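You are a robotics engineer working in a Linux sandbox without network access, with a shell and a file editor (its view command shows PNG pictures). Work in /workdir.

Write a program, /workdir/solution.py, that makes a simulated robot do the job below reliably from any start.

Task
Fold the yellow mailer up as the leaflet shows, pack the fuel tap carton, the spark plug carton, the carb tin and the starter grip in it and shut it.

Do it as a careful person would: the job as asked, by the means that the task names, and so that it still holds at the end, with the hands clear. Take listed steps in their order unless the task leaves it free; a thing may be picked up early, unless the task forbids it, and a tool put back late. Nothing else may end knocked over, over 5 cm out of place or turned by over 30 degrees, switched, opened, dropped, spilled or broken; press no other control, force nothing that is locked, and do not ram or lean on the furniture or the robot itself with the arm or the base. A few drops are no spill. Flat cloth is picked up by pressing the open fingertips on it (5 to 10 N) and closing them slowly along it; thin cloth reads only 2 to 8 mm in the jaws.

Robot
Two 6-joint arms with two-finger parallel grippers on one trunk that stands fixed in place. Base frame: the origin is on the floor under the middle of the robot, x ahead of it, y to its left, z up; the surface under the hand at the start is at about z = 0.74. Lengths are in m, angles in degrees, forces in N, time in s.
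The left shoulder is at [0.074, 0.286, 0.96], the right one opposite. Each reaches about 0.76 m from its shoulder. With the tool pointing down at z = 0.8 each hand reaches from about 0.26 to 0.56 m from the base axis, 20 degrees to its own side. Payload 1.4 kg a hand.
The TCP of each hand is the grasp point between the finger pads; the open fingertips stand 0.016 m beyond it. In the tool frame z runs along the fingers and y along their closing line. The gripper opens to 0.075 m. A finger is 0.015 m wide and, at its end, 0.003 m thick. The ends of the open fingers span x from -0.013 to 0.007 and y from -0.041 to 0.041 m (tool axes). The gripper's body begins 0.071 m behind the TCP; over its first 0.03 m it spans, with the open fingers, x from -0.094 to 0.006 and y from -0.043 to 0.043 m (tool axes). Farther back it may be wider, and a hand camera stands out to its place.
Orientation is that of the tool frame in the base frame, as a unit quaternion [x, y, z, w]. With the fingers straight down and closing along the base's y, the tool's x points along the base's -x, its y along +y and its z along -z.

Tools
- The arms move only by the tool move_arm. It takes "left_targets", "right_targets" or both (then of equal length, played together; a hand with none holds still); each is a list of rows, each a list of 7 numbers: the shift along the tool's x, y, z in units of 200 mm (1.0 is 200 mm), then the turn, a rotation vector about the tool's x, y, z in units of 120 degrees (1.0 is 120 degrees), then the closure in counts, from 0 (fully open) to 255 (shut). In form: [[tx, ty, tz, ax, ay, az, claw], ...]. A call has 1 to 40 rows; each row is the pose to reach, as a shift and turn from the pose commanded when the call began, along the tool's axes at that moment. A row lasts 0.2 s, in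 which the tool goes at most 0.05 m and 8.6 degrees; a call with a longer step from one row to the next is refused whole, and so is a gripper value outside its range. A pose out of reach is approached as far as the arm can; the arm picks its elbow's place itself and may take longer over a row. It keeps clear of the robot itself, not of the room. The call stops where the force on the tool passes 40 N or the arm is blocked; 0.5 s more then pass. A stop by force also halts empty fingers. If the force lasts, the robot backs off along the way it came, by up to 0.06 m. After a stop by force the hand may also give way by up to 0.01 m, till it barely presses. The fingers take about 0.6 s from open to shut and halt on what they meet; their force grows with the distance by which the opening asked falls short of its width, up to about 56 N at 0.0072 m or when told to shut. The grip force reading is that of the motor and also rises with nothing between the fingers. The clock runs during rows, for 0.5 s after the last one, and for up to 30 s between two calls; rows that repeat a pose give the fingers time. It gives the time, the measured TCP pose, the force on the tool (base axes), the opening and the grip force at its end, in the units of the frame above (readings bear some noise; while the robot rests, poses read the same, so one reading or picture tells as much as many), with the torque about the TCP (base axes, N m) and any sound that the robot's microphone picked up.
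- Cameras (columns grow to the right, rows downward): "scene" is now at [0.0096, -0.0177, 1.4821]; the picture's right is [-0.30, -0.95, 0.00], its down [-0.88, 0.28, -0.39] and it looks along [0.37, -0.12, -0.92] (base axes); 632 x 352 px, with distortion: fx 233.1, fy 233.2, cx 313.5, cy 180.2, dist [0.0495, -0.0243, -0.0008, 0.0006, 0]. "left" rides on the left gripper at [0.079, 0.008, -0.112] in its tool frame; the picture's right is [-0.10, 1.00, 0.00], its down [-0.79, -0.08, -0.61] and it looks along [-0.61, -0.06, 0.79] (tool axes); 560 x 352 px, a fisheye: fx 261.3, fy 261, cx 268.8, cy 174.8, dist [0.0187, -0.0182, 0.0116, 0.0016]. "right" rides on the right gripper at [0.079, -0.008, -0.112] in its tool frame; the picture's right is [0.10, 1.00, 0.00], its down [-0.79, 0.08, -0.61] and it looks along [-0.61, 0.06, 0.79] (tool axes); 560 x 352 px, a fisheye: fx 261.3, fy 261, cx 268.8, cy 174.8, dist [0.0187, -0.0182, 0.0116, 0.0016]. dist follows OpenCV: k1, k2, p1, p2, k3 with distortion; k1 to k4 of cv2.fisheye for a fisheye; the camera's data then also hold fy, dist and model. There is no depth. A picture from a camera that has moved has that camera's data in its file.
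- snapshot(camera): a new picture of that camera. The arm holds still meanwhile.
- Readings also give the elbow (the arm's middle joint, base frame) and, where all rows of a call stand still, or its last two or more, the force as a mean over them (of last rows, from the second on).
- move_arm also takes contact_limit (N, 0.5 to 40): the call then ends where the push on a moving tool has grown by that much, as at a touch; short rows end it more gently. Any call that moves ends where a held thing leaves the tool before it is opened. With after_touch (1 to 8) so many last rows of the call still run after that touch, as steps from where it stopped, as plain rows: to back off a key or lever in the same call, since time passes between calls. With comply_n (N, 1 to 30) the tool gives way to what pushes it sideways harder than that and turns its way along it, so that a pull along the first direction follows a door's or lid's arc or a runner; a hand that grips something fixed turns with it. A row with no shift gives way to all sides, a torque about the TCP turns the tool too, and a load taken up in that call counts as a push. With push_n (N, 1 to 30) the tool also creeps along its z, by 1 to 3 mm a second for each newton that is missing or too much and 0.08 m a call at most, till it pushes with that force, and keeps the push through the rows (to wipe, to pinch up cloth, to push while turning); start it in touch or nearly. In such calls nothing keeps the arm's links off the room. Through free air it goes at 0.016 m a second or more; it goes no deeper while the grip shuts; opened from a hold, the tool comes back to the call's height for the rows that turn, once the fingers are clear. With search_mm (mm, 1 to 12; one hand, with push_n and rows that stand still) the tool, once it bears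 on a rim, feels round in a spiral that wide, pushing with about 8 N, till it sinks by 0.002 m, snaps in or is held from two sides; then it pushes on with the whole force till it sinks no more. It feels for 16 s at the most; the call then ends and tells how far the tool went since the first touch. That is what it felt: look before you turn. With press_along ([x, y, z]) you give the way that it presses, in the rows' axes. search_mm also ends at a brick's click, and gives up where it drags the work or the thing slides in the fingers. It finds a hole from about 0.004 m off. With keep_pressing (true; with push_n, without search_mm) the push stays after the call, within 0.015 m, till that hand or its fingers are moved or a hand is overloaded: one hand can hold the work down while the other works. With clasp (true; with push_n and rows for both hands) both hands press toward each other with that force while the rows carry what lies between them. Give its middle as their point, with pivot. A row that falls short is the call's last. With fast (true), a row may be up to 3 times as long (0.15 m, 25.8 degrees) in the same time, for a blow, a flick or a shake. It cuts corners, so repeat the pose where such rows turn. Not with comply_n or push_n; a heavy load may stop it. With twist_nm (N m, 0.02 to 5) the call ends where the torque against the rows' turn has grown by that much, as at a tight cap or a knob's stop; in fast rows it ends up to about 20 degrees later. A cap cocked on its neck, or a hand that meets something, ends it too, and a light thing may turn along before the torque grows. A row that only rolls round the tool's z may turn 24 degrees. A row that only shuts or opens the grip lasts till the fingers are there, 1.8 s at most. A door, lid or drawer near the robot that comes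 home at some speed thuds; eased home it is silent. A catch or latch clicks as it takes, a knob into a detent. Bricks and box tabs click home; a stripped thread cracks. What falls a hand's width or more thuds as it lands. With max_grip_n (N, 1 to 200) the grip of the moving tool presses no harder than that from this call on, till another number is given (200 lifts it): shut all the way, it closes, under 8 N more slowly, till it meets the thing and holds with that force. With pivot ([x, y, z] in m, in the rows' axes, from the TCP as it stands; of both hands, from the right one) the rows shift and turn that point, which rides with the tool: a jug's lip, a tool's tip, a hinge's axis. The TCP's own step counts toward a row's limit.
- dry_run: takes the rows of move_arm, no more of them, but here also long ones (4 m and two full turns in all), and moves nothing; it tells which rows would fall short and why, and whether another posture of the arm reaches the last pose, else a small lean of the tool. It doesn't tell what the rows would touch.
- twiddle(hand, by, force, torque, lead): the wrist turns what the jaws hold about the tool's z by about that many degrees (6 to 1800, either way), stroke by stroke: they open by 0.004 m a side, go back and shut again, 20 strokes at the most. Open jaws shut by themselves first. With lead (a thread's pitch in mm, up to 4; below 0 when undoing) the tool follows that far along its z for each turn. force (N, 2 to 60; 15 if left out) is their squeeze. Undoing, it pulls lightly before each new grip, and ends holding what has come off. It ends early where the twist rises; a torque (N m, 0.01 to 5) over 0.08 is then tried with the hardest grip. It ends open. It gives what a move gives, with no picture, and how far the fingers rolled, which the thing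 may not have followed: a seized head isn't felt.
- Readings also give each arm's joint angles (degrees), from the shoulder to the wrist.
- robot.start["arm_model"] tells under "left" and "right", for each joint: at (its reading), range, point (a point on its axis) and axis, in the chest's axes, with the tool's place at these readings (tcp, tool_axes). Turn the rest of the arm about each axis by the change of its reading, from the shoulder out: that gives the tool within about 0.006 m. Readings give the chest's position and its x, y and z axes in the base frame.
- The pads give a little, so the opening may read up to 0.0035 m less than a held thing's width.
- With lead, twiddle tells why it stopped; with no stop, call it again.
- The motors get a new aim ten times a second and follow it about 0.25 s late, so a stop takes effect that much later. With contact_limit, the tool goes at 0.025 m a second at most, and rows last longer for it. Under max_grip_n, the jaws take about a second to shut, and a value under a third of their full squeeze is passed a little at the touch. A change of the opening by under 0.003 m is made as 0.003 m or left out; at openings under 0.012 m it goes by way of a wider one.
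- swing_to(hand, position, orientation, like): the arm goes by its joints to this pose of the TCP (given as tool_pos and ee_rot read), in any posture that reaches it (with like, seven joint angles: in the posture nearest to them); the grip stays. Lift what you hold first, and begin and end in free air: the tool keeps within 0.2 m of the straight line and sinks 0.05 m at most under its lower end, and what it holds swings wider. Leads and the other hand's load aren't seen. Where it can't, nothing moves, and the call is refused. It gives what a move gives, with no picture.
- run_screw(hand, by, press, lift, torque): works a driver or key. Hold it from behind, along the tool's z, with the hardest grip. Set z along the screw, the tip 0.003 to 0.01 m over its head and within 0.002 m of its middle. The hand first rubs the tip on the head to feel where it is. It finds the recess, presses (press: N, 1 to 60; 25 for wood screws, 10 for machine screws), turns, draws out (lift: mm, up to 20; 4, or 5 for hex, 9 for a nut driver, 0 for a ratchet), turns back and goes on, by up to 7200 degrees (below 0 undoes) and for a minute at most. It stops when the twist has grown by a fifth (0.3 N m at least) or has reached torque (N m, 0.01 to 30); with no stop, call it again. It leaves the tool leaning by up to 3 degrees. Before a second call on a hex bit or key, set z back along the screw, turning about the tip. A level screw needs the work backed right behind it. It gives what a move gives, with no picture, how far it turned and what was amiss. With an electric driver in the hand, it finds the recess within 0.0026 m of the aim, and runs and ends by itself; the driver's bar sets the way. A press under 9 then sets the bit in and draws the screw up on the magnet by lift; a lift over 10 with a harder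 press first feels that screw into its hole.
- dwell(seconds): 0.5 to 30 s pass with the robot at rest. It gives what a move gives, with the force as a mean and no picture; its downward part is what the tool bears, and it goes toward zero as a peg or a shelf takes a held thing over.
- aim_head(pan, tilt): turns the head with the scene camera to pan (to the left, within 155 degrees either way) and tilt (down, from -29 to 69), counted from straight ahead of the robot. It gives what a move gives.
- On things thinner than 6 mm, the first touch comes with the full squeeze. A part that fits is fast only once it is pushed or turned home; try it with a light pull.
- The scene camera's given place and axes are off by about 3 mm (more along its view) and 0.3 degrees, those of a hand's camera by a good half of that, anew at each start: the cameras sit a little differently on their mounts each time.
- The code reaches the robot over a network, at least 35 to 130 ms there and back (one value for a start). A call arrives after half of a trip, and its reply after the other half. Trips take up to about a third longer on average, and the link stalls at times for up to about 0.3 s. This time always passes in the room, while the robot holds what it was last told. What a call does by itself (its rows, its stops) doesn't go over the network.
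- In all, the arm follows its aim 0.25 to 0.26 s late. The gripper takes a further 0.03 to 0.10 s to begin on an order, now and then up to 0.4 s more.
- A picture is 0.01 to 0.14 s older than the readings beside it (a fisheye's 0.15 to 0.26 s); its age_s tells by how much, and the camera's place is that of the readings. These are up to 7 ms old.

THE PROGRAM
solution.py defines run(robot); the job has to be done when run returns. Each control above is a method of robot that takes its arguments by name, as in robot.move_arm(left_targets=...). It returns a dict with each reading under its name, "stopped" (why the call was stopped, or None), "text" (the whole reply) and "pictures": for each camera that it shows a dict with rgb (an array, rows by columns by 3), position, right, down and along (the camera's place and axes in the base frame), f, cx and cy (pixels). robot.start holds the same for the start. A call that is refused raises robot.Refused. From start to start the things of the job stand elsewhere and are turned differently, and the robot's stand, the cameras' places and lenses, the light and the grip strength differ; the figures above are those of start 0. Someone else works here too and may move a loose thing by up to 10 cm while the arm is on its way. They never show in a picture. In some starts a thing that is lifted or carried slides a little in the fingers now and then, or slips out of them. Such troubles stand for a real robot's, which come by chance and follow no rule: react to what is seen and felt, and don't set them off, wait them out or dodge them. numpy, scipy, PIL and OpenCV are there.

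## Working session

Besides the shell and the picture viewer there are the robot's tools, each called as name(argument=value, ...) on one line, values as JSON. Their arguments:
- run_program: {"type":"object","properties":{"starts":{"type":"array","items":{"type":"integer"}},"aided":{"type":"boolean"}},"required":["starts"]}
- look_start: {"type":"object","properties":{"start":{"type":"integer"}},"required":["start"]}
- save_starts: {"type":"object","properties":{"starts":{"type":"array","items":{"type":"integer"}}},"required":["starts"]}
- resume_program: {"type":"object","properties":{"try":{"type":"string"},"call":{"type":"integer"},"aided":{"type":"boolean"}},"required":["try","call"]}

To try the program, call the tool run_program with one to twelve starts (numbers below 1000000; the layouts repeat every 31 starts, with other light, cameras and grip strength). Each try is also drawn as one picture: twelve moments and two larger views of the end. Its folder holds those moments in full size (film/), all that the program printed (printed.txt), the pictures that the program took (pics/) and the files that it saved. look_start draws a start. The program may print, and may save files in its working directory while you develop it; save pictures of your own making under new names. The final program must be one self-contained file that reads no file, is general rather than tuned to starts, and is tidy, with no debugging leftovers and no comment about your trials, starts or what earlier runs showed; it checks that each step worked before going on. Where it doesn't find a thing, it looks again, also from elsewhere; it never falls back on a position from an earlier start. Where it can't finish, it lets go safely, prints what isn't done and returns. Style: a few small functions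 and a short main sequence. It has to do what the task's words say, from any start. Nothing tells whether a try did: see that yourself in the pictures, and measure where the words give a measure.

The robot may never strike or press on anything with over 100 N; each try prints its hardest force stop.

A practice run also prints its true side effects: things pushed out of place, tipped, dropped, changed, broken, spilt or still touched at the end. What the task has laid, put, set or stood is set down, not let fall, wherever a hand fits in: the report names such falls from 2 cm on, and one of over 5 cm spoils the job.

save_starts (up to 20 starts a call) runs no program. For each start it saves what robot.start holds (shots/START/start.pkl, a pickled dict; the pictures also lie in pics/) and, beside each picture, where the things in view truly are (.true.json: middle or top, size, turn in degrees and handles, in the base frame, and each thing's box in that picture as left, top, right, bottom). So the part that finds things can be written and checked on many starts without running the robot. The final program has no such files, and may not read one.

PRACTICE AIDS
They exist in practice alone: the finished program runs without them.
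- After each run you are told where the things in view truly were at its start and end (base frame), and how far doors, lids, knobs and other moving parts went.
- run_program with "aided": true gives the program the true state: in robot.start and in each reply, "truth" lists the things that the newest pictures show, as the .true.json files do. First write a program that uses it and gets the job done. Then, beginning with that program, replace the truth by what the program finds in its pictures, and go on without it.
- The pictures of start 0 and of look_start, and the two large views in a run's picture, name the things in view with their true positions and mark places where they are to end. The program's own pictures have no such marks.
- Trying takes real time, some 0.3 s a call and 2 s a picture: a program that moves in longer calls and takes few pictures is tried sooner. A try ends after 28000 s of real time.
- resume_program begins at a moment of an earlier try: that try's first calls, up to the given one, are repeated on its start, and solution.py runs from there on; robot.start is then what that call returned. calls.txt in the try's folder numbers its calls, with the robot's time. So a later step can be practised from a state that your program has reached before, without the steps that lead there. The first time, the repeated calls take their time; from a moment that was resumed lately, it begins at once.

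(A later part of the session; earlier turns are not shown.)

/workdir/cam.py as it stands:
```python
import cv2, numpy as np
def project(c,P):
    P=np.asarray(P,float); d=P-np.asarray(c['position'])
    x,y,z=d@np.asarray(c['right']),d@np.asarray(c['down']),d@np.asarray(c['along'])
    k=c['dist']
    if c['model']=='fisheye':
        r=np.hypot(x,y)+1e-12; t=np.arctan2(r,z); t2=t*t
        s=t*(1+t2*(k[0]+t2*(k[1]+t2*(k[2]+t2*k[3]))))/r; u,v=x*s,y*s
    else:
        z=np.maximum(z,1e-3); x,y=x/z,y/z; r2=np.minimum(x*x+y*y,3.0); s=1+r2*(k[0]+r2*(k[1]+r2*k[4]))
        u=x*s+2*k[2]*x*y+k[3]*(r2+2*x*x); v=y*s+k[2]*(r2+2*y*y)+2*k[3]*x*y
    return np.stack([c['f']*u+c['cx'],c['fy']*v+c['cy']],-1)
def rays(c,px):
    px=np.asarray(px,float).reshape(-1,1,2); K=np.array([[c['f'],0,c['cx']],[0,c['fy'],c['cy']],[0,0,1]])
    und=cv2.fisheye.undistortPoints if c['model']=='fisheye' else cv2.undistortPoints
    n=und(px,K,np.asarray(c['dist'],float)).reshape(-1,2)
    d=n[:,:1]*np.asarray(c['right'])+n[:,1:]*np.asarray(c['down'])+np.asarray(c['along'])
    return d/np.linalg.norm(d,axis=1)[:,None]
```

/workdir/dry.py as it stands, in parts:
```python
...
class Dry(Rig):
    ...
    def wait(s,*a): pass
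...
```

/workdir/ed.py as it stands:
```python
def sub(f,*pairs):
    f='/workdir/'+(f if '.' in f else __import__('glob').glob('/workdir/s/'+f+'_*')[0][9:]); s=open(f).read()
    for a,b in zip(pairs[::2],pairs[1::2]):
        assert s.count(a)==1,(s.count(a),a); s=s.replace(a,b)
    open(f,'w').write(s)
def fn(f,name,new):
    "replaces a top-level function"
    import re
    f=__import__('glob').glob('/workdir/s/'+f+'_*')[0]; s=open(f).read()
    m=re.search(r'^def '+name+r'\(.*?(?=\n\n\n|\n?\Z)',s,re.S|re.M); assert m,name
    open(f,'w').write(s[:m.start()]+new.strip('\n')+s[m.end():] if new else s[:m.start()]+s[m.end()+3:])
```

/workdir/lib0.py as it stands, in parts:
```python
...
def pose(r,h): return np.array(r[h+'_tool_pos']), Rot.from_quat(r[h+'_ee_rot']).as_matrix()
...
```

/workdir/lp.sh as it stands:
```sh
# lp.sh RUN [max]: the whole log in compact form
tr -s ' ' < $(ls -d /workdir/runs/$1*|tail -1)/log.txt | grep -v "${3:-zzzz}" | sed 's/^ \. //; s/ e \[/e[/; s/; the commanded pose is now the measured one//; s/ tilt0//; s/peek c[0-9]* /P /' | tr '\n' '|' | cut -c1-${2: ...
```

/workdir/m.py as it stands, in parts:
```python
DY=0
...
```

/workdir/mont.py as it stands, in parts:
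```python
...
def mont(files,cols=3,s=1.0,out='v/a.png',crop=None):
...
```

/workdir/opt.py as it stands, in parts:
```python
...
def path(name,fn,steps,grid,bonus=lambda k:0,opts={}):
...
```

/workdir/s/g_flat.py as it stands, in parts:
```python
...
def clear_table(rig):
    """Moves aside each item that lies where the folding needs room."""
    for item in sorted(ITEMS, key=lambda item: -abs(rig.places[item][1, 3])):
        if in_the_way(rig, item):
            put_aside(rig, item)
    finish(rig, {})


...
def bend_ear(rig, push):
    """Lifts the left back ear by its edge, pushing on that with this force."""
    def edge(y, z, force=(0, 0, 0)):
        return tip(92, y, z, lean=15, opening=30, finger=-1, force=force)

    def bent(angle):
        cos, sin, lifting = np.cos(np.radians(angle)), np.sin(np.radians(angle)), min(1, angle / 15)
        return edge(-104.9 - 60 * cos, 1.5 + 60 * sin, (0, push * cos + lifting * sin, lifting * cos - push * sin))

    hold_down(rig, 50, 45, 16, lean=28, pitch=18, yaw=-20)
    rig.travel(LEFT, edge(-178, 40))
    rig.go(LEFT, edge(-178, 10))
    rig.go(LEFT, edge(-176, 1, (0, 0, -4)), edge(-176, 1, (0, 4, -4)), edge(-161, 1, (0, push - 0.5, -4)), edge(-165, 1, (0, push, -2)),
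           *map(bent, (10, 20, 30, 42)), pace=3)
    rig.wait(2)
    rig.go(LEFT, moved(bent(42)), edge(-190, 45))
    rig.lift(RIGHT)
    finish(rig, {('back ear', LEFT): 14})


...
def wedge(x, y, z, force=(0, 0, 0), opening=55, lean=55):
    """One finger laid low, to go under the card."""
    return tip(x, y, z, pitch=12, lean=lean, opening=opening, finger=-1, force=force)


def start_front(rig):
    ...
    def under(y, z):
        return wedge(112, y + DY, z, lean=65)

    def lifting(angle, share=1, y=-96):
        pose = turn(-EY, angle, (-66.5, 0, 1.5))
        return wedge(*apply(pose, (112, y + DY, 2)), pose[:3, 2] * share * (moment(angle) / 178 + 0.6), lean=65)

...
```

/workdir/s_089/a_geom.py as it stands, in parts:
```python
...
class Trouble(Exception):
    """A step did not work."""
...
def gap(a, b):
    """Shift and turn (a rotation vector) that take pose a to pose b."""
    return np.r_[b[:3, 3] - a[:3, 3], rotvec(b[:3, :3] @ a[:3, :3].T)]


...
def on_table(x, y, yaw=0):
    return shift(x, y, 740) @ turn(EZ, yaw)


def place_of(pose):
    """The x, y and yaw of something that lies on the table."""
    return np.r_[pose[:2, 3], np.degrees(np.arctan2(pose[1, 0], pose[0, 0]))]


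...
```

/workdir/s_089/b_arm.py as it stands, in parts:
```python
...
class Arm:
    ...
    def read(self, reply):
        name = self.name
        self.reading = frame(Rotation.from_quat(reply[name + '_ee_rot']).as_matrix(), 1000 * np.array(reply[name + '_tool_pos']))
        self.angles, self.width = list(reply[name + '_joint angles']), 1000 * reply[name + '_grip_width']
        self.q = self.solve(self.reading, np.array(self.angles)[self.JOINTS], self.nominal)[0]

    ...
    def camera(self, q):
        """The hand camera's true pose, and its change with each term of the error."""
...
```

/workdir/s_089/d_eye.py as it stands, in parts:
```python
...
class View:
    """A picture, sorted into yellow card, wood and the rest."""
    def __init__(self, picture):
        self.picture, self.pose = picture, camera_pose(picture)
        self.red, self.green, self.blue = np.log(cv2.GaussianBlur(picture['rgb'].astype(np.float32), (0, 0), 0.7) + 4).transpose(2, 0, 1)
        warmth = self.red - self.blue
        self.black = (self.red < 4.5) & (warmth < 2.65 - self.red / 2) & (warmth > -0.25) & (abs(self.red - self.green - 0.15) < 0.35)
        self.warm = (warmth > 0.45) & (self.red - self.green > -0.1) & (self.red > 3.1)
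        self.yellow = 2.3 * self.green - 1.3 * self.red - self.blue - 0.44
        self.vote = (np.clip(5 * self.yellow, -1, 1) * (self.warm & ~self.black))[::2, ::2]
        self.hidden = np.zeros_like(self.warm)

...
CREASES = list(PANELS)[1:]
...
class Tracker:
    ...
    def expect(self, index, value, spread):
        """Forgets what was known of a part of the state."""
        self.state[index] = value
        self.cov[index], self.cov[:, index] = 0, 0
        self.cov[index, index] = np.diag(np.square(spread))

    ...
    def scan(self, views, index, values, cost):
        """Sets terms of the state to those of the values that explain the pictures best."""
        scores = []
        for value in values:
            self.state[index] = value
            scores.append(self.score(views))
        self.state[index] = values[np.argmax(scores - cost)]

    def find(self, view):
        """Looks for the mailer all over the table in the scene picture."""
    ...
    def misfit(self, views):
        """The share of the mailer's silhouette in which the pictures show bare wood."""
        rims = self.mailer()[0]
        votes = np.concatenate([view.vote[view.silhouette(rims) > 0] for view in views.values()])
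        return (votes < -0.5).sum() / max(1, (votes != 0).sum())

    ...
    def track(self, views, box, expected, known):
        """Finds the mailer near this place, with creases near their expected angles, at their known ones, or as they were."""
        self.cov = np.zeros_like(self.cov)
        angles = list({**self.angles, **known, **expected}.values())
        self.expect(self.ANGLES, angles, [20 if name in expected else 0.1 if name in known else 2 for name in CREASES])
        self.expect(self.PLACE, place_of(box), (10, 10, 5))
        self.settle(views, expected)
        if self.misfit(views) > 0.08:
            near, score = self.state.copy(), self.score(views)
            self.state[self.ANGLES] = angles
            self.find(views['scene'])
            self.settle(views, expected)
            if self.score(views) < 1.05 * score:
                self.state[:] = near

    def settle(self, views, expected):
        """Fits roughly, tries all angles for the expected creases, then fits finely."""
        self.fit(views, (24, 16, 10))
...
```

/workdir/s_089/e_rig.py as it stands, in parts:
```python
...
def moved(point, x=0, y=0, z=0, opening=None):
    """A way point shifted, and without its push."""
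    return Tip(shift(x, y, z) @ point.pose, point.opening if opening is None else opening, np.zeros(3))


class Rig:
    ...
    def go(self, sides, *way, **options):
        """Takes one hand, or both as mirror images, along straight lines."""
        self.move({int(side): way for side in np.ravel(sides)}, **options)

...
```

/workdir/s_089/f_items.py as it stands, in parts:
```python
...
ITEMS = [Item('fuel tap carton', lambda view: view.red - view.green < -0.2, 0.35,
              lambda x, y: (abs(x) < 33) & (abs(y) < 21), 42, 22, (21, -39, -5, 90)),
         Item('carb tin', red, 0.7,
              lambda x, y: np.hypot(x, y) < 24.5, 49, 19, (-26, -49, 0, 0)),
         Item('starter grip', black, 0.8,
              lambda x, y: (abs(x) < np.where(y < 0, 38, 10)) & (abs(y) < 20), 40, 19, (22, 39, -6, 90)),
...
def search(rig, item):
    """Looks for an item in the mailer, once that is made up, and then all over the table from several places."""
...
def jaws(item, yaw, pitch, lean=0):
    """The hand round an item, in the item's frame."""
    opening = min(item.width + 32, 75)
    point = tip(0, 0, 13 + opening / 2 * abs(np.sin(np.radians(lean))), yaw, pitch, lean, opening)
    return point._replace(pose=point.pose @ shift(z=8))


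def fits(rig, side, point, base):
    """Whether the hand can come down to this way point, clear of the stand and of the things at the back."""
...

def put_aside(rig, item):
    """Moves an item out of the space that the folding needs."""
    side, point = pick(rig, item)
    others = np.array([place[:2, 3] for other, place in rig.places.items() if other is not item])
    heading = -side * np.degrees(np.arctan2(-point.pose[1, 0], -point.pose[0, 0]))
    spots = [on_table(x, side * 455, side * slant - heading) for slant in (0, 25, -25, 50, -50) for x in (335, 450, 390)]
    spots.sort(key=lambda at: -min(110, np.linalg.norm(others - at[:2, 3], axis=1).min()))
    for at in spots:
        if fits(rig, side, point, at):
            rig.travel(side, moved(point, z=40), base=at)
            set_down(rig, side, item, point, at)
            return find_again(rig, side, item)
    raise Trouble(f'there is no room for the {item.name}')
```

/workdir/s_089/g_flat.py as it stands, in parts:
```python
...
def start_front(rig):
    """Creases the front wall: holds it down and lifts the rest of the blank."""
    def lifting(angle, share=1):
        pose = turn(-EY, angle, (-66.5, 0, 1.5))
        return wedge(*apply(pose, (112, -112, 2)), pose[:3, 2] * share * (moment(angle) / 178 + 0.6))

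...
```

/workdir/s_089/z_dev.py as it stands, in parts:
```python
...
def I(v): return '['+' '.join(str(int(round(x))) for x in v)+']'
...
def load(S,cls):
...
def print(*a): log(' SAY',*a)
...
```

```bash
cd /workdir; for d in runs/091*; do echo "## $d"; sed -n '/^== 1 /,/^== 3 /p' $d/log.txt | grep -E 'L \[92 -135|look.*(LBe|front)|peek|^   L|SAY|near|STOP' | sed 's/.*mis0...//; s/.*e \[/e[/; s/ w 30//; s/peek c[0-9]*//' | tr -s ' ' | tr '\n' '|'; echo; done; sed -n '/^== 0 /,/^== 1 /p' runs/091_start66/log.txt | tr -s ' ' | tr '\n' '|' | cut -c1-2500
```

```text
## runs/091_start2023
e[0 -3 -6]| box[0 0 0] tilt0 LBe=35| L [92 -138 39] R [47 43 0]| LBe=14/15| box[0 0 0] tilt2 front=2 LBe=22| L [115 -88 28] R [-84 21 1]| box[-4 0 0] tilt21 front=21 LBe=25 back=2| L [101 -88 84] R [-84 21 1]| box[-47 -1 0] tilt72 front=72 Lw=-16 back=-7 lid=-11| L [-4 -88 185] R [-84 21 1]| front=33/31 back=1/0 lid=-3 LBe=19/17 Lw=-0| box[-2 -3 1] tilt0 LBe=34 back=57 Lw=-7 lid=-4| L [90 -86 61] R [44 41 0]| back=26/25 lid=-2 LBe=20/19 Lw=-4|
## runs/091_start2039
e[0 -1 -4]| box[0 0 0] tilt0 LBe=38| L [92 -136 42] R [48 43 2]| LBe=16/17| box[0 -1 0] tilt2 front=2 LBe=24| L [114 -89 28] R [-83 20 2]| box[-4 -1 0] tilt21 front=21 LBe=27 back=1| L [101 -88 85] R [-83 20 2]| box[-46 0 0] tilt73 front=72 LBe=25 Lw=-15 back=-6 lid=-11| L [-5 -90 186] R [-83 20 2]| front=33/31 back=2/0 lid=-3 LBe=20/19 Lw=-1| box[1 0 0] tilt0 LBe=35 back=57 Lw=-7 lid=-4| L [93 -87 61] R [47 43 2]| back=26/26 lid=-4 LBe=20/20 Lw=-4|
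## runs/091_start57
e[0 -7 -6]| box[0 0 0] tilt0 LBe=33| L [92 -141 40] R [47 42 0]| LBe=12/14| box[0 1 0] tilt2 front=2 LBe=22 tuck=0| L [117 -90 29] R [-84 20 1]| box[-4 1 0] tilt20 front=20 LBe=25 back=2| L [103 -88 83] R [-84 20 1]| box[-46 0 0] tilt72 front=72 Lw=-21 back=-6 lid=-11 Ro=2| L [-4 -88 186] R [-84 20 1]| front=32/31 back=3/1 lid=-3 LBe=20/16 Lw=-3| box[0 0 0] tilt0 LBe=35 back=57 Lw=-10| L [94 -88 63] R [46 42 0]| back=26/26 lid=-2 LBe=20/19|
## runs/091_start66
e[-2 -4 -8] w 31| box[0 0 -1] tilt0 LBe=33| L [90 -139 38] R [46 43 0]| LBe=12/14| box[0 0 -1] tilt2 front=2 LBe=22| L [114 -87 27] R [-84 21 1]| box[-4 0 -1] tilt21 front=21 LBe=25 back=1| L [100 -87 84] R [-84 21 2]| box[-46 0 -1] tilt73 front=72 Lw=-16 back=-6 lid=-11| L [-4 -89 185] R [-84 21 1]| front=33/31 back=1/0 lid=-2 LBe=18/16 Lw=-1| box[-2 -3 1] tilt0 LBe=35 back=56 Lw=-8 lid=-4| L [90 -86 59] R [44 41 0]| back=25/25 lid=-2 LBe=18/19|
== 0 survey c55 t43| spot 58 fuel 0.84 [438 -374 57] err[3 -2 0]| . 60 R [2 0 5] e [1 -1 3] w 74| . 62 R [2 0 5] e [1 -1 2] w 41| . 63 R [2 0 40] e [-2 1 -4] w 41| . 65 R [2 0 19] e [1 1 0] w 41| . 66 R [2 0 5] e [1 1 4] w 41| . 67 R [2 0 5] e [1 0 3] w 53| . 68 R [2 0 100] e [-1 3 -2] w 53| spot 70 fuel 0.83 [338 -454 177] err[6 0 -3]| grasp (-1, (0, -15, 0))| spot 74 carb 0.78 [201 -361 0] err[4 -1 -14]| grasp (-1, (0, -15, 0))| . 77 R [-2 0 5] e [1 -1 0] w 75| . 79 R [-2 0 5] e [0 0 0] w 47| . 80 R [-2 0 40] e [0 0 -1] w 47| . 82 R [-2 0 19] e [3 0 8] w 47| . 83 R [-2 0 5] e [7 -3 17] w 47| . 84 R [-2 0 5] e [8 -2 19] w 59| . 85 R [-2 0 100] e [0 0 -2] w 59| spot 87 carb 0.71 [390 -454 0] err[5 -1 -12]| spot 91 spark 0.84 [310 309 159] err[-1 1 -2]| . 94 L [-2 0 5] e [1 -1 1] w 56| . 96 L [-2 0 5] e [0 -1 0] w 24| . 97 L [-2 0 40] e [-3 -1 -3] w 24|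 . 99 L [-2 0 19] e [1 -2 0] w 24| . 100 L [-2 0 5] e [1 -1 2] w 24| . 101 L [-2 0 5] e [0 0 2] w 36| . 102 L [-2 0 100] e [-1 0 -2] w 36| spot 104 spark 0.83 [334 454 3] err[1 0 2]| spot 107 start 0.84 [460 172 -75] err[2 0 0]| . 109 L [2 0 5] e [1 -1 2] w 70| . 111 L [2 0 5] e [0 -1 0] w 39| . 112 L [2 0 40] e [-2 -1 -5] w 39| . 114 L [2 0 19] e [3 0 1] w 39| . 115 L [2 0 5] e [2 1 3] w 39| . 116 L [2 0 5] e [1 0 1] w 51| . 117 L [2 0 100] e [-2 1 -3] w 51| spot 119 start 0.86 [451 454 0] err[2 -3 0]| look1 c124 [320 -88 14] err[0 -1 0] mis0.01|== 1 make room c125 t138|
```

```bash
cd /workdir; cat top.py | head -30; ls runs/089_start2019/pics | grep -v json | tr '\n' ' ' | cut -c1-3500; cat mont.py
```

```text
import pickle,sys,numpy as np,cv2
from cam import *
def top(s,res=4):
    st=pickle.load(open(f'shots/{s}/start.pkl','rb')); c=st['pictures']['scene']
    xs=np.arange(1050,0,-res); ys=np.arange(700,-700,-res); Y,X=np.meshgrid(ys,xs)
    px=project(c,np.stack([X,Y,0*X+740],-1)/1000).astype(np.float32)
    im=cv2.remap(c['rgb'][...,::-1].copy(),px[...,0],px[...,1],cv2.INTER_LINEAR)
    for x in (200,400,600,800):
        for y in (-400,-200,0,200,400): cv2.circle(im,((700-y)//res,(1050-x)//res),1,(255,0,0),-1)
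    cv2.circle(im,(700//res,650//res),4,(0,0,255),1)
    cv2.putText(im,str(s),(5,20),0,0.7,(255,255,0),2); return im
S=list(map(int,sys.argv[1:])); ims=[top(s) for s in S]
while len(ims)%4: ims.append(ims[0]*0)
cv2.imwrite('v/a.png',np.vstack([np.hstack(ims[i:i+4]) for i in range(0,len(ims),4)]))
000_left.png 000_right.png 000_scene.png 005_scene.png 008_scene.png 009_left.png 010_right.png 013_scene.png 014_left.png 015_right.png 018_scene.png 019_left.png 020_right.png 023_scene.png 024_left.png 025_right.png 028_scene.png 029_left.png 030_right.png 033_scene.png 034_left.png 035_right.png 038_scene.png 039_left.png 040_right.png 043_scene.png 044_left.png 045_right.png 048_scene.png 049_left.png 050_right.png 053_scene.png 054_left.png 055_right.png 059_right.png 074_right.png 079_right.png 095_right.png 100_left.png 115_left.png 119_left.png 133_left.png 137_scene.png 138_left.png 139_right.png 148_scene.png 149_left.png 150_right.png 158_scene.png 159_left.png 160_right.png 175_scene.png 176_left.png 177_right.png 195_scene.png 196_left.png 197_right.png 212_scene.png 213_left.png 214_right.png 224_scene.png 225_left.png 226_right.png 248_scene.png 249_left.png 250_right.png 271_scene.png 272_left.png 273_right.png 282_scene.png 283_left.png 284_right.png 290_scene.png 291_left.png 300_scene.png 301_left.png 310_scene.png 311_left.png 319_scene.png 320_right.png 329_scene.png 330_right.png 338_scene.png 339_right.png 345_scene.png 346_right.png 351_scene.png 352_right.png 382_scene.png 383_left.png 384_right.png 386_scene.png 387_left.png 388_right.png 398_scene.png 399_left.png 400_right.png 408_scene.png 409_left.png 416_scene.png 417_left.png 418_right.png 444_scene.png 445_left.png 446_right.png 448_scene.png 449_left.png 450_right.png 457_scene.png 458_left.png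 459_right.png 462_right.png 476_right.png 479_scene.png 480_left.png 481_right.png 484_right.png 487_right.png 501_right.png 504_scene.png 505_left.png 506_right.png 509_left.png 523_left.png 526_scene.png 527_left.png 528_right.png 531_left.png 545_left.png 548_scene.png 549_left.png 550_right.png 555_scene.png 556_left.png 557_right.png 564_scene.png 565_left.png 566_right.png 569_left.png 
import sys,cv2,glob,numpy as np,os
# mont.py RUNPREFIX idx... (picture indices in pics/, python slices allowed)  -> v/a.png
def mont(files,cols=3,s=1.0,out='v/a.png',crop=None):
    ims=[]
    for f in files:
        im=cv2.imread(f)
        if 'scene' not in f and '/film/' not in f: im=im[::-1,::-1].copy()
        else:
            im=im[:,36:596].copy() if crop is None else cv2.resize(im[crop[1]:crop[3],crop[0]:crop[2]],(560,352),interpolation=cv2.INTER_CUBIC)
        im=cv2.resize(im,(560,352))
        cv2.putText(im,os.path.basename(f)[:-4],(5,20),0,0.6,(255,0,0),2); ims.append(im)
    while len(ims)%cols: ims.append(np.zeros_like(ims[0]))
    o=np.vstack([np.hstack(ims[i:i+cols]) for i in range(0,len(ims),cols)])
    cv2.imwrite(out,cv2.resize(o,None,fx=s,fy=s,interpolation=cv2.INTER_CUBIC if s>1 else cv2.INTER_AREA))
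if __name__=='__main__':
    d=sorted(glob.glob(f'runs/{sys.argv[1]}*'))[-1]; fs=sorted(glob.glob(d+'/pics/*.png'))[(0 if "resumed" else 3):]
    sel=[]; kw={}
    for a in sys.argv[2:]:
        if '=' in a: k,v=a.split('='); kw[k]=eval(v)
        elif ':' in a: sel+=eval(f'fs[{a}]')
        else: sel.append(fs[int(a)])
    mont(sel,**kw)
```

```bash
cd /workdir; python3 - <<'E'
from mont import mont
p='runs/089_start2019/pics/'
mont([p+x+'.png' for x in ('095_right','137_scene','462_right','484_right','487_right','501_right','531_left','545_left','548_scene')],s=0.9)
E
```

```text
(no output)
```

View /workdir/v/a.png

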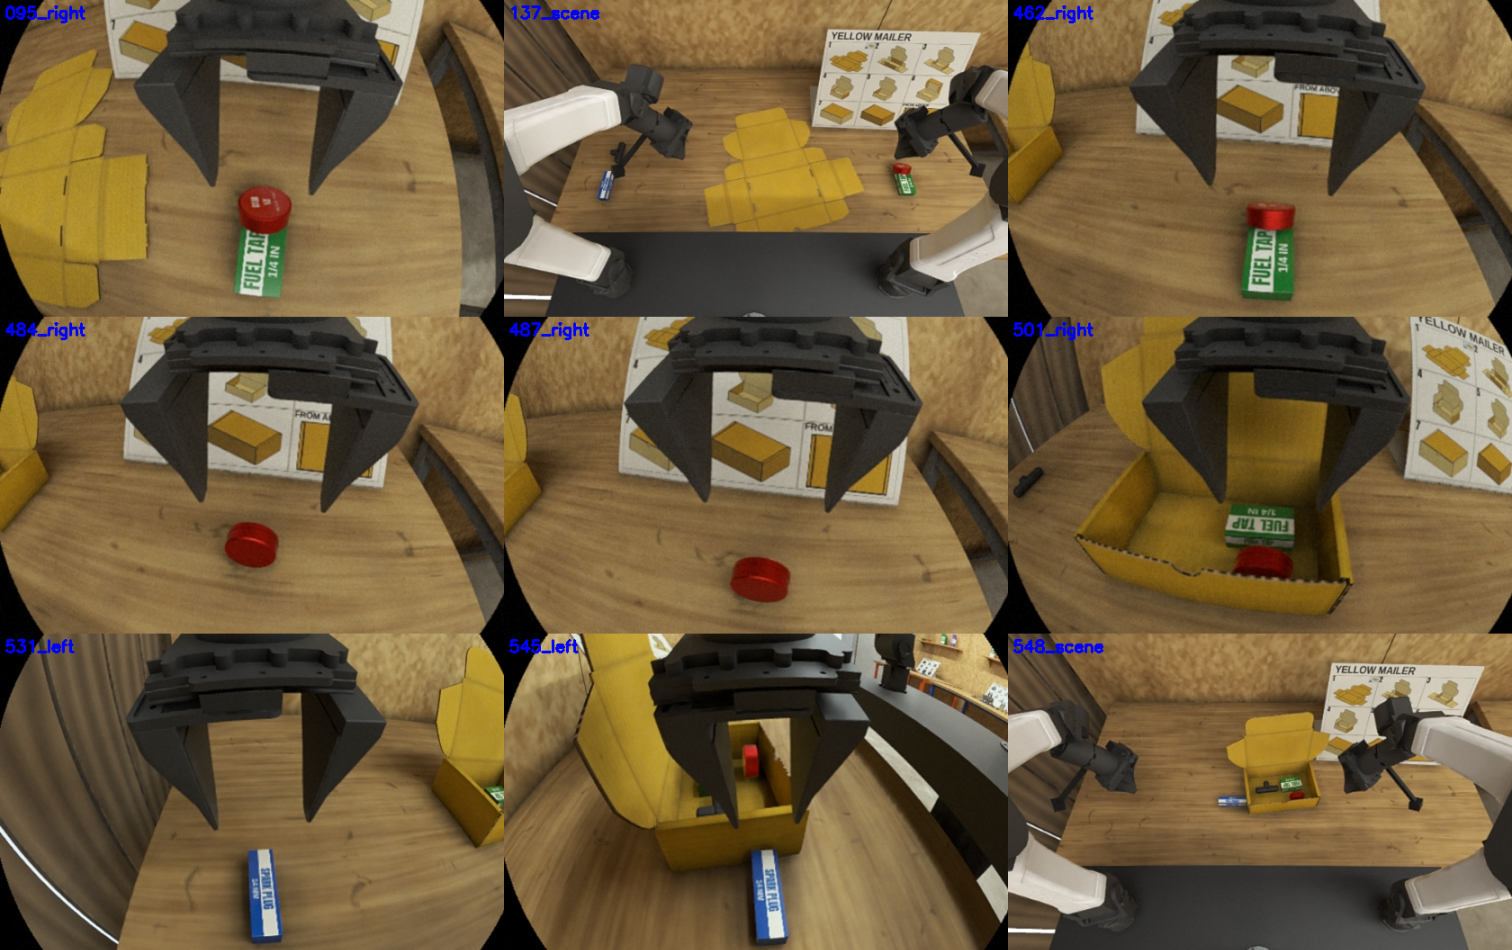

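```bash
cd /workdir; cat runs/089_start2019/printed.txt; sed -n '528,600p' runs/089_start2019/calls.txt | awk '{printf "%s:%s:%s ",$1,$2,substr($4,1,4)}'; ls runs/089_start2019 runs/089_start2019/film; python3 - <<'E'
from mont import mont
import glob
p='runs/089_start2019/pics/'
mont([p+x+'.png' for x in ('526_scene','555_scene','564_scene','565_left','569_left')]+sorted(glob.glob('runs/089_start2019/film/*'))[-1:],s=0.8)
E
```

```text
the left hand cannot reach [ 575. -154.  840.]
Not done: pack the spark plug carton, fold the tuck flap, crease the wings, fold in the left wing, fold in the right wing, shut the lid
528:1033.8:snap 529:1036.0:move 530:1037.1:dwel 531:1037.1:snap 532:1041.2:move 533:1044.4:move 534:1047.9:move runs/089_start2019:
calls.txt
film
film.png
pics
printed.txt
solution.py

runs/089_start2019/film:
00_0s.png
01_41s.png
02_116s.png
03_212s.png
04_346s.png
05_478s.png
06_609s.png
07_729s.png
08_855s.png
09_906s.png
10_1000s.png
11_1048s.png
```

View /workdir/v/a.png

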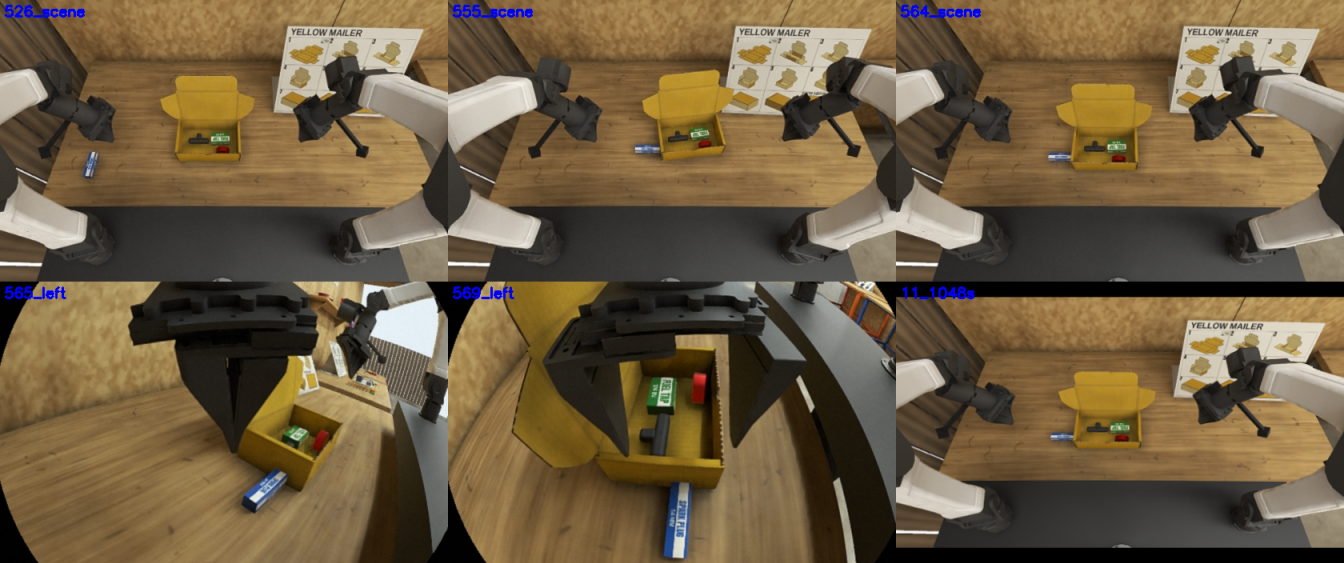

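```bash
cd /workdir
cat > /tmp/e.py <<'E'
import sys; sys.path.insert(0,'/workdir')
from ed import *
sub('g','''        return wedge(112, y + DY, z, lean=65)''','''        return wedge(112, y, z, lean=65)''',
'''    def lifting(angle, share=1, y=-96):''','''    def lifting(angle, share=1):''',
'(112, y + DY, 2)','(112, -96, 2)',
'''    rig.wait(2)
    rig.go(LEFT, *map(lifting, range(10, 21, 10)))
    rig.wait(2)
    rig.go(LEFT, *map(lifting, range(30, 71, 10)))
''','''    rig.go(LEFT, *map(lifting, np.linspace(10, 67, 7)))
''')
E
python3 /tmp/e.py
cat > aside.py <<'E'
"aside.py: plays clear_table offline for each layout"
import sys,pickle,glob,os,re
src=''.join(open(f).read() for f in sorted(glob.glob('/workdir/s/*.py')))
runs={}
for d in sorted(glob.glob('/workdir/runs/0[89]*/st.pkl')):
    try: S=[s for s in pickle.load(open(d,'rb')) if s['stage']==1]
    except Exception: continue
    m=re.search(r'start(\d+)',d)
    if S and m: runs[int(m[1])%31]=S[0]
os.makedirs('/tmp/dry',exist_ok=True); os.chdir('/tmp/dry'); exec(src); del print
choose_grasp=_cg
class Dry(Rig):
    def can_go(s,*a,**k): return True
    def travel(s,*a,**k): pass
def pick(rig,item):
    side,g=choose_grasp(rig,item); OUT.append(f'{item.name[:4]}{I(place_of(rig.places[item])[:2])}p{g[1]}'+(f'l{g[2]}' if g[2] else ''))
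    return side,moved(jaws(item,*g),opening=0)
def set_down(rig,side,item,point,at): rig.places[item]=at; OUT[-1]+='>'+I(place_of(at)[:2])
def find_again(*a): return True
def finish(*a): pass
for k,S in sorted(runs.items()):
    if sys.argv[1:] and str(k) not in sys.argv[1:]: continue
    rig=load(S,Dry); OUT=[]
    try: clear_table(rig)
    except Trouble as e: OUT.append(str(e))
    P=np.array([p[:2,3] for p in rig.places.values()]); D=np.linalg.norm(P[:,None]-P,axis=2)+999*np.eye(4)
    print(k,'e%d'%rig.edge,'min%d'%D.min(),*OUT,'|',*[f'{g[1]}/{g[2]}' for i in ITEMS for g in [choose_grasp(rig,i)[1]] if g[2] or g[1] not in (0,15)])
E
python3 aside.py
```

```text
0 e159 min115 carb[370 -357]p15>[450 -455] star[444 221]p15>[335 455] spar[216 212]p-15>[450 455] |
1 e275 min100 carb[676 -348]p42>[335 -455] spar[567 250]p15>[335 455] star[435 197]p15>[450 455] |
2 e194 min115 fuel[285 -364]p15>[335 -455] carb[513 -310]p15>[450 -455] spar[516 263]p15>[335 455] star[507 132]p15>[450 455] |
3 e197 min115 star[368 335]p15>[335 455] spar[266 239]p0>[450 455] fuel[456 -222]p15>[335 -455] |
4 e191 min55 fuel[436 -376]p15>[335 -455] carb[201 -364]p-15>[390 -455] spar[306 308]p15>[335 455] star[459 170]p15>[450 455] |
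5 e191 min93 fuel[258 -304]p0>[335 -455] star[537 254]p15>[450 455] carb[375 -169]p15>[450 -455] |
6 e193 min77 carb[258 -331]p15>[335 -455] star[483 290]p15>[450 455] fuel[406 -248]p15>[450 -455] |
7 e169 min115 fuel[256 -382]p0>[335 -455] carb[393 -379]p15>[450 -455] spar[405 242]p15>[335 455] star[222 224]p-15>[450 455] |
8 e157 min115 fuel[266 -379]p0>[335 -455] carb[465 -352]p15>[450 -455] spar[425 267]p15>[335 455] star[234 221]p-15>[450 455] |
9 e181 min115 star[417 362]p15>[335 455] carb[300 -349]p15>[335 -455] fuel[510 -295]p15>[450 -455] spar[555 191]p15>[450 455] |
10 e227 min115 fuel[480 -391]p15>[335 -455] star[582 275]p15>[335 455] spar[291 252]p15>[450 455] carb[573 -250]p15>[450 -455] |
11 e230 min115 star[357 371]p15>[335 455] spar[501 365]p15>[450 455] fuel[444 -343]p15>[335 -455] carb[594 -226]p0>[450 -455] |
12 e224 min115 spar[324 314]p15>[335 455] fuel[552 -292]p15>[335 -455] star[642 197]p0l-15>[450 455] |
13 e188 min115 spar[285 352]p15>[335 455] star[432 347]p15>[450 455] fuel[298 -319]p0>[335 -455] carb[462 -196]p15>[450 -455] |
14 e194 min96 spar[212 269]p-15>[335 455] carb[477 -256]p15>[335 -455] fuel[387 -248]p15>[450 -455] |
15 e272 min115 star[300 338]p15>[335 455] spar[533 306]p15>[450 455] fuel[411 -304]p15>[335 -455] carb[606 -166]p30>[450 -455] |
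16 e197 min115 spar[363 242]p15>[335 455] star[435 112]p15>[450 455] |
17 e188 min115 star[238 326]p-15>[335 455] carb[333 -313]p15>[450 -455] spar[237 228]p-15>[450 455] |
18 e230 min115 spar[579 362]p15>[335 455] star[660 290]p30l15>[450 455] carb[549 -262]p15>[335 -455] fuel[340 -251]p15>[450 -455] |
19 e224 min115 fuel[402 -301]p15>[335 -455] carb[279 -301]p15>[450 -455] spar[380 293]p15>[335 455] star[280 230]p15>[450 455] |
20 e224 min95 spar[304 288]p15>[335 455] carb[546 -283]p15>[335 -455] star[579 200]p15>[450 455] |
21 e230 min93 spar[496 280]p15>[335 455] star[606 124]p15l15>[450 455] |
22 e197 min115 carb[554 -361]p15>[335 -455] fuel[441 -343]p15>[450 -455] spar[332 245]p15>[335 455] star[588 152]p42>[450 455] |
23 e227 min115 carb[592 -384]p15>[450 -455] fuel[327 -372]p15>[335 -455] spar[387 320]p15>[335 455] star[585 269]p15l8>[450 455] |
24 e175 min115 carb[378 -373]p15>[450 -455] spar[270 254]p0>[335 455] star[528 182]p15>[450 455] |
25 e218 min115 spar[240 332]p0>[335 455] carb[356 -292]p15>[335 -455] star[462 266]p15>[450 455] fuel[225 -139]p15l8>[450 -455] |
26 e137 min115 fuel[282 -355]p15>[335 -455] carb[420 -331]p15>[450 -455] spar[339 287]p15>[335 455] star[555 155]p15>[450 455] |
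27 e209 min115 spar[422 364]p15>[335 455] star[579 317]p15>[450 455] fuel[309 -280]p15>[335 -455] carb[459 -175]p15>[450 -455] |
28 e227 min115 spar[382 329]p15>[335 455] star[480 320]p15>[450 455] fuel[488 -289]p15>[335 -455] carb[573 -122]p30>[450 -455] |
29 e222 min109 star[446 280]p15>[335 455] spar[620 139]p42>[450 455] |
30 e197 min115 spar[285 382]p15>[335 455] carb[434 -284]p15>[335 -455] star[526 257]p15>[450 455] fuel[496 -163]p15>[450 -455] |
```

```bash
cd /workdir; cat > /tmp/e.py <<'E'
import sys; sys.path.insert(0,'/workdir')
from ed import *
fn('f','put_aside','''
def put_aside(rig, item):
    """Moves an item out of the space that the folding needs."""
    def room(at):
        return min(np.linalg.norm(gap(at, place)[:2]) for other, place in rig.places.items() if other is not item)

    side, point = pick(rig, item)
    heading = -side * np.degrees(np.arctan2(-point.pose[1, 0], -point.pose[0, 0]))
    spots = [on_table(x, side * y, side * slant - heading) for y in (455, 420) for slant in (0, 25, -25, 50, -50)
             for x in (335, 450, 390, 425, 360, 300, 480, 270, 240) if x > rig.edge + 55]
    for at in sorted(spots, key=lambda at: -min(110, room(at))):
        if room(at) > 85 and fits(rig, side, point, at):
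            rig.travel(side, moved(point, z=40), base=at)
            set_down(rig, side, item, point, at)
            return find_again(rig, side, item)
    raise Trouble(f'there is no room for the {item.name}')
''')
E
python3 /tmp/e.py; python3 aside.py 0 1 4 5 6 14 17 20 21 29
```

```text
0 e159 min115 carb[370 -357]p15>[450 -455] star[444 221]p15>[335 455] spar[216 212]p-15>[450 455] |
1 e275 min100 carb[676 -348]p42>[335 -455] spar[567 250]p15>[335 455] star[435 197]p15>[450 455] |
4 e191 min96 fuel[436 -376]p15>[335 -455] carb[201 -364]p-15>[425 -420] spar[306 308]p15>[335 455] star[459 170]p15>[450 455] |
5 e191 min115 fuel[258 -304]p0>[335 -455] star[537 254]p15>[480 455] carb[375 -169]p15>[450 -455] |
6 e193 min115 carb[258 -331]p15>[335 -455] star[483 290]p15>[270 455] fuel[406 -248]p15>[450 -455] |
14 e194 min115 spar[212 269]p-15>[300 455] carb[477 -256]p15>[335 -455] fuel[387 -248]p15>[450 -455] |
17 e188 min115 star[238 326]p-15>[335 455] carb[333 -313]p15>[450 -455] spar[237 228]p-15>[450 455] |
20 e224 min115 spar[304 288]p15>[335 455] carb[546 -283]p15>[300 -455] star[579 200]p15>[450 455] |
21 e230 min93 spar[496 280]p15>[335 455] star[606 124]p15l15>[450 455] |
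29 e222 min109 star[446 280]p15>[335 455] spar[620 139]p42>[450 455] |
```

```bash
cd /workdir; cat > /tmp/e.py <<'E'
import sys; sys.path.insert(0,'/workdir')
from ed import *
sub('f','for y in (455, 420)','for y in (455, 425)','key=lambda at: -min(110, room(at))','key=lambda at: -min(110, room(at)) - abs(at[1, 3])')
E
python3 /tmp/e.py; python3 aside.py 4 5 6 14 20; python3 - <<'E'
import pickle,glob
for d in sorted(glob.glob('/workdir/runs/088*/pics.pkl'))[:2]:
    P=pickle.load(open(d,'rb')); print(d,len(P),[ (i,list(p['expected'])[:1]) for i,p in enumerate(P) if not p['expected']])
E
grep -h "look" runs/088_start62/log.txt | cut -c1-110
```

```text
4 e191 min90 fuel[436 -376]p15>[335 -455] carb[201 -364]p-15>[425 -455] spar[306 308]p15>[335 455] star[459 170]p15>[450 455] |
5 e191 min115 fuel[258 -304]p0>[335 -455] star[537 254]p15>[480 455] carb[375 -169]p15>[450 -455] |
6 e193 min115 carb[258 -331]p15>[335 -455] star[483 290]p15>[270 455] fuel[406 -248]p15>[450 -455] |
14 e194 min115 spar[212 269]p-15>[300 455] carb[477 -256]p15>[335 -455] fuel[387 -248]p15>[450 -455] |
20 e224 min115 spar[304 288]p15>[335 455] carb[546 -283]p15>[300 -455] star[579 200]p15>[450 455] |
/workdir/runs/088_start62/pics.pkl 40 [(0, []), (1, []), (2, []), (3, []), (7, []), (10, []), (11, []), (12, []), (15, []), (21, []), (26, []), (27, []), (28, []), (29, []), (30, []), (31, []), (32, []), (35, []), (37, [])]
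/workdir/runs/088_start63/pics.pkl 41 [(0, []), (1, []), (2, []), (3, []), (7, []), (9, []), (11, []), (12, []), (13, []), (16, []), (22, []), (27, []), (28, []), (29, []), (30, []), (31, []), (32, []), (33, []), (36, []), (38, [])]
 look0 c54 [278 -72 15] err[0 0 0] mis0.01
 look1 c107 [278 -73 15] err[0 -1 0] mis0.01
 look2 c117 [331 -12 3] err[0 0 0] mis0.01
 look3 c126 [340 -3 1] err[1 1 0] mis0.01
 look4 c140 [341 -3 1] err[0 1 0] mis0.01 LBe=13/14
 look5 c156 [342 -4 0] err[0 1 0] mis0.01 front=30/28 LBe=30/29
 look6 c172 [342 -4 0] err[0 0 0] mis0.01 back=26/24 lid=-4 LBe=30/29
 look7 c184 [323 -5 0] err[1 0 1] mis0.01
 look8 c205 [324 -8 -3] err[0 0 1] mis0.01 back=59/58 lid=0/1 tuck=2 LBe=21/22 Lw=6/8
 look9 c227 [323 -8 -2] err[0 0 0] mis0.01 back=86/88 lid=4/1 LBe=18/-3 RBe=-11/-13
 look10 c239 [403 21 0] err[0 1 0] mis0.02 back=81 lid=4 LBe=10
 look11 c250 [417 27 0] err[0 2 1] mis0.02 LBe=-1
 look12 c257 [432 35 1] err[1 3 1] mis0.03 front=91/89 lid=4/0
 look13 c266 [432 35 1] err[1 3 0] mis0.04 back=70/71 LBe=90
 look14 c276 [431 35 1] err[0 3 0] mis0.04 LFe=90/100 LBe=94
 look15 c286 [430 31 -1] err[2 1 0] mis0.04 LFe=91/100
 look16 c295 [430 31 -1] err[2 1 0] mis0.04 back=66/66 LFe=92/100 RBe=95
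 look17 c305 [433 31 0] err[1 -1 0] mis0.04 LFe=92/100 RFe=90/104
 look18 c313 [443 37 1] err[0 1 0] mis0.04 tuck=-0 LFe=92/100 RFe=90/103 RBe=96/93 Ro=21/17 Rt=-18/9 Ri=31/9
 look19 c319 [447 35 2] err[3 0 0] mis0.10 back=68/68 LFe=93/100 RFe=90/103 RBe=96 Ro=42 Rt=-2 Ri=7/1
 look20 c354 [441 40 3] err[0 3 0] mis0.03 front=90/90 back=88/88 LFe=94/92 RFe=84/90 RBe=89 Ro=91/90 Rt=74/82
 look21 c358 [440 40 3] err[-1 3 0] mis0.03
 look22 c371 [442 43 2] err[-1 2 0] mis0.03 lid=-11/-9 Rw=-4/1
 look23 c380 [451 35 0] err[3 -1 0] mis0.02 tuck=0 LBe=97 Lo=18/18 Lt=3/9 Li=11/8
 look24 c389 [449 35 0] err[0 -2 0] mis0.05 LBe=98/92 Lo=40/43 Lt=9/1 Li=-2/1
 look25 c415 [450 35 -1] err[0 1 1] mis0.04 front=86/90 back=89/89 LBe=96/90 Lo=86/90 Lt=78/81 Li=113/98
 look26 c419 [449 34 -1] err[-1 -1 1] mis0.03 Rw=-4/1
 look27 c429 [413 30 0] err[0 0 0] mis0.03
 look28 c454 [413 30 0] err[0 0 0] mis0.04
 look29 c477 [413 30 0] err[0 0 0] mis0.08
 look30 c500 [413 30 0] err[0 0 0] mis0.09
 look31 c523 [413 29 0] err[0 0 0] mis0.10
 look32 c546 [413 30 0] err[0 0 0] mis0.08
 look33 c557 [411 29 0] err[0 1 0] mis0.09 lid=-5 tuck=46/56 Lw=1/7 Rw=-7/1
 look34 c568 [411 30 -1] err[-1 0 0] mis0.08 lid=-2 tuck=47/56 Lw=52/53 Rw=57/53
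 look35 c574 [412 31 -1] err[0 1 1] mis0.10 lid=-1/-7 tuck=48
 look36 c584 [413 31 -1] err[1 0 0] mis0.08 lid=-4 tuck=48/56 Lw=116/98
 look37 c590 [415 29 -1] err[2 -1 0] mis0.09 lid=-4/-9 tuck=50 Lw=115/98 Rw=59/53
 look38 c600 [414 31 -1] err[0 0 0] mis0.09 lid=-5 tuck=51/56 Lw=115/98 Rw=128/97
 look39 c622 [415 29 -1] err[1 -1 1] mis0.02 lid=88/91 tuck=94 Lw=92/98 Rw=92/97
```

```bash
cd /workdir; cat > retrack.py <<'E'
"retrack.py RUNPREFIX N: tracks recorded looks again from a shoved prior"
import sys,pickle,glob,os,re,time
src=''.join(open(f).read() for f in sorted(glob.glob('/workdir/%s/*.py'%os.environ.get('SRC','s'))))
D=sorted(glob.glob('/workdir/runs/%s*'%sys.argv[1]))
os.makedirs('/tmp/dry',exist_ok=True); os.chdir('/tmp/dry'); exec(src); del print
from multiprocessing import Pool
def one(a):
    d,i,seed,amp=a; rng=np.random.default_rng(seed)
    S=pickle.load(open(d+'/st.pkl','rb')); p=pickle.load(open(d+'/pics.pkl','rb'))[i]
    rig=load(S[-1],Rig); known=rig.known if i>=27 else {}
    for k,q in p['q'].items(): rig.arms[k].q=q
    rig.eye.state[:]=p['before'][0]; box=p['before'][1]
    V={n:View({**x,'rgb':cv2.imdecode(x['rgb'],1)}) for n,x in p['pics'].items()}
    for n,v in V.items(): v.pose=rig.eye.camera(n,v)[0]
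    a=rng.uniform(0,7); off=np.array([np.cos(a),np.sin(a),0])*rng.uniform(30,120)*amp+[0,0,rng.uniform(-15,15)*amp]
    t=time.process_time(); rig.eye.track(V,on_table(*place_of(box)+off),p['expected'],known)
    e=rig.eye.state[60:63]-p['state'][60:63]
    return i,off,e,rig.eye.misfit(V),time.process_time()-t
rng=np.random.default_rng(1); jobs=[]
for n in range(int(sys.argv[2])):
    d=D[n%len(D)]; P=len(pickle.load(open(d+'/pics.pkl','rb'))); jobs.append((d,int(rng.choice([rng.integers(1,P-1),rng.integers(P-12,P-1)])),n,float(sys.argv[3])))
with Pool(6) as pool: R=pool.map(one,jobs)
bad=[r for r in R if np.abs(r[2]).max()>5]
print(len(bad),'bad of',len(R),'time',np.mean([r[4] for r in R]).round(1),np.max([r[4] for r in R]).round(1),'misfit',np.percentile([r[3] for r in R],[50,90,100])*100)
for i,off,e,m,t in bad[:14]: print(i,I(off),I(e),round(m,2))
E
nproc; OMP_NUM_THREADS=1 OPENBLAS_NUM_THREADS=1 python3 retrack.py 088 64 1
```

```text
2
20 bad of 64 time 0.4 0.7 misfit [ 7.8 20.  34.8]
38 [-104 -49 -11] [33 11 -32] 0.16
27 [-49 -36 -4] [-6 0 -1] 0.08
32 [-78 90 -5] [128 0 -180] 0.29
30 [-21 113 -9] [50 -1 -2] 0.17
29 [-47 -51 -12] [-17 -4 -7] 0.17
31 [-89 32 -7] [132 1 -180] 0.29
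33 [-111 22 -7] [130 0 -180] 0.35
17 [-27 66 -11] [0 8 0] 0.04
31 [58 -62 6] [79 -17 -12] 0.3
17 [-40 26 -12] [-13 17 -6] 0.08
28 [-45 49 2] [-8 -2 4] 0.1
30 [71 26 1] [44 6 12] 0.17
29 [35 73 -4] [0 31 -1] 0.17
29 [19 -87 -13] [1 -39 1] 0.21
```

```bash
cd /workdir; cat > /tmp/e.py <<'E'
import sys; sys.path.insert(0,'/workdir')
from ed import *
sub('d','''        self.cov = np.zeros_like(self.cov)
        angles = list({**self.angles, **known, **expected}.values())
        self.expect(self.ANGLES, angles, [20 if name in expected else 0.1 if name in known else 2 for name in CREASES])
        self.expect(self.PLACE, place_of(box), (10, 10, 5))
        self.settle(views, expected)
        if self.misfit(views) > 0.08:
            near, score = self.state.copy(), self.score(views)
            self.state[self.ANGLES] = angles
            self.find(views['scene'])
            self.settle(views, expected)
            if self.score(views) < 1.05 * score:
                self.state[:] = near
''','''        self.cov = np.zeros_like(self.cov)
        angles = list({**self.angles, **known, **expected}.values())
        self.expect(self.ANGLES, angles, [20 if name in expected else 0.1 if name in known else 2 for name in CREASES])
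        self.expect(self.PLACE, place_of(box), (10, 10, 5))
        self.settle(views, expected)
        if self.misfit(views) > 0.05 or np.abs(self.state[self.PLACE] - place_of(box)).max() > 15:
            near, score = self.state.copy(), self.score(views)
            self.state[self.ANGLES], self.state[self.PLACE] = angles, place_of(box)
            for step, count in ((36, 4), (12, 2), (4, 2)):
                moves = np.array(list(itertools.product(range(-count, count + 1), range(-count, count + 1), range(-2, 3))))
                self.scan(views, self.PLACE, self.state[self.PLACE] + moves * (step, step, step / 3), np.zeros(1))
            self.settle(views, expected)
            if self.score(views) < 1.01 * score:
                self.state[:] = near
''',
"(self.warm & ~self.black))[::2, ::2]","(self.warm & ~self.black & (self.red - self.green < 0.8)))[::2, ::2]")
E
python3 /tmp/e.py; sed -i 's/Pool(6)/Pool(2)/' retrack.py; export OMP_NUM_THREADS=1 OPENBLAS_NUM_THREADS=1; time python3 retrack.py 088 64 1;  python3 retrack.py 088 64 0
```

```text
0 bad of 64 time 1.3 1.8 misfit [ 5.4  8.  10.4]
0 bad of 64 time 0.8 1.5 misfit [ 5.4  8.  10.4]
real	0m45.276s
user	1m26.774s
sys	0m1.421s
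```

```bash
cd /workdir; export OMP_NUM_THREADS=1 OPENBLAS_NUM_THREADS=1; sed -i 's/^rng=np.random.default_rng(1); jobs/rng=np.random.default_rng(int(sys.argv[2])); jobs/; s/np.abs(r\[2\]).max()>5/np.abs(r[2]).max()>(5 if float(sys.argv[3]) else 1.5)/' retrack.py; python3 retrack.py 088 240 1;  python3 retrack.py 088 300 0
```

```text
2 bad of 240 time 1.4 2.1 misfit [ 5.4  8.2 13.6]
12 [-11 32 10] [9 -3 2] 0.05
14 [42 -44 -12] [12 -1 3] 0.04
6 bad of 300 time 0.8 2.0 misfit [ 4.7  8.  13.6]
12 [0 0 0] [7 -2 2] 0.02
12 [0 0 0] [9 -3 2] 0.05
11 [0 0 0] [7 -1 2] 0.03
26 [0 0 0] [2 1 0] 0.03
12 [0 0 0] [2 0 0] 0.02
14 [0 0 0] [14 -1 3] 0.04
```

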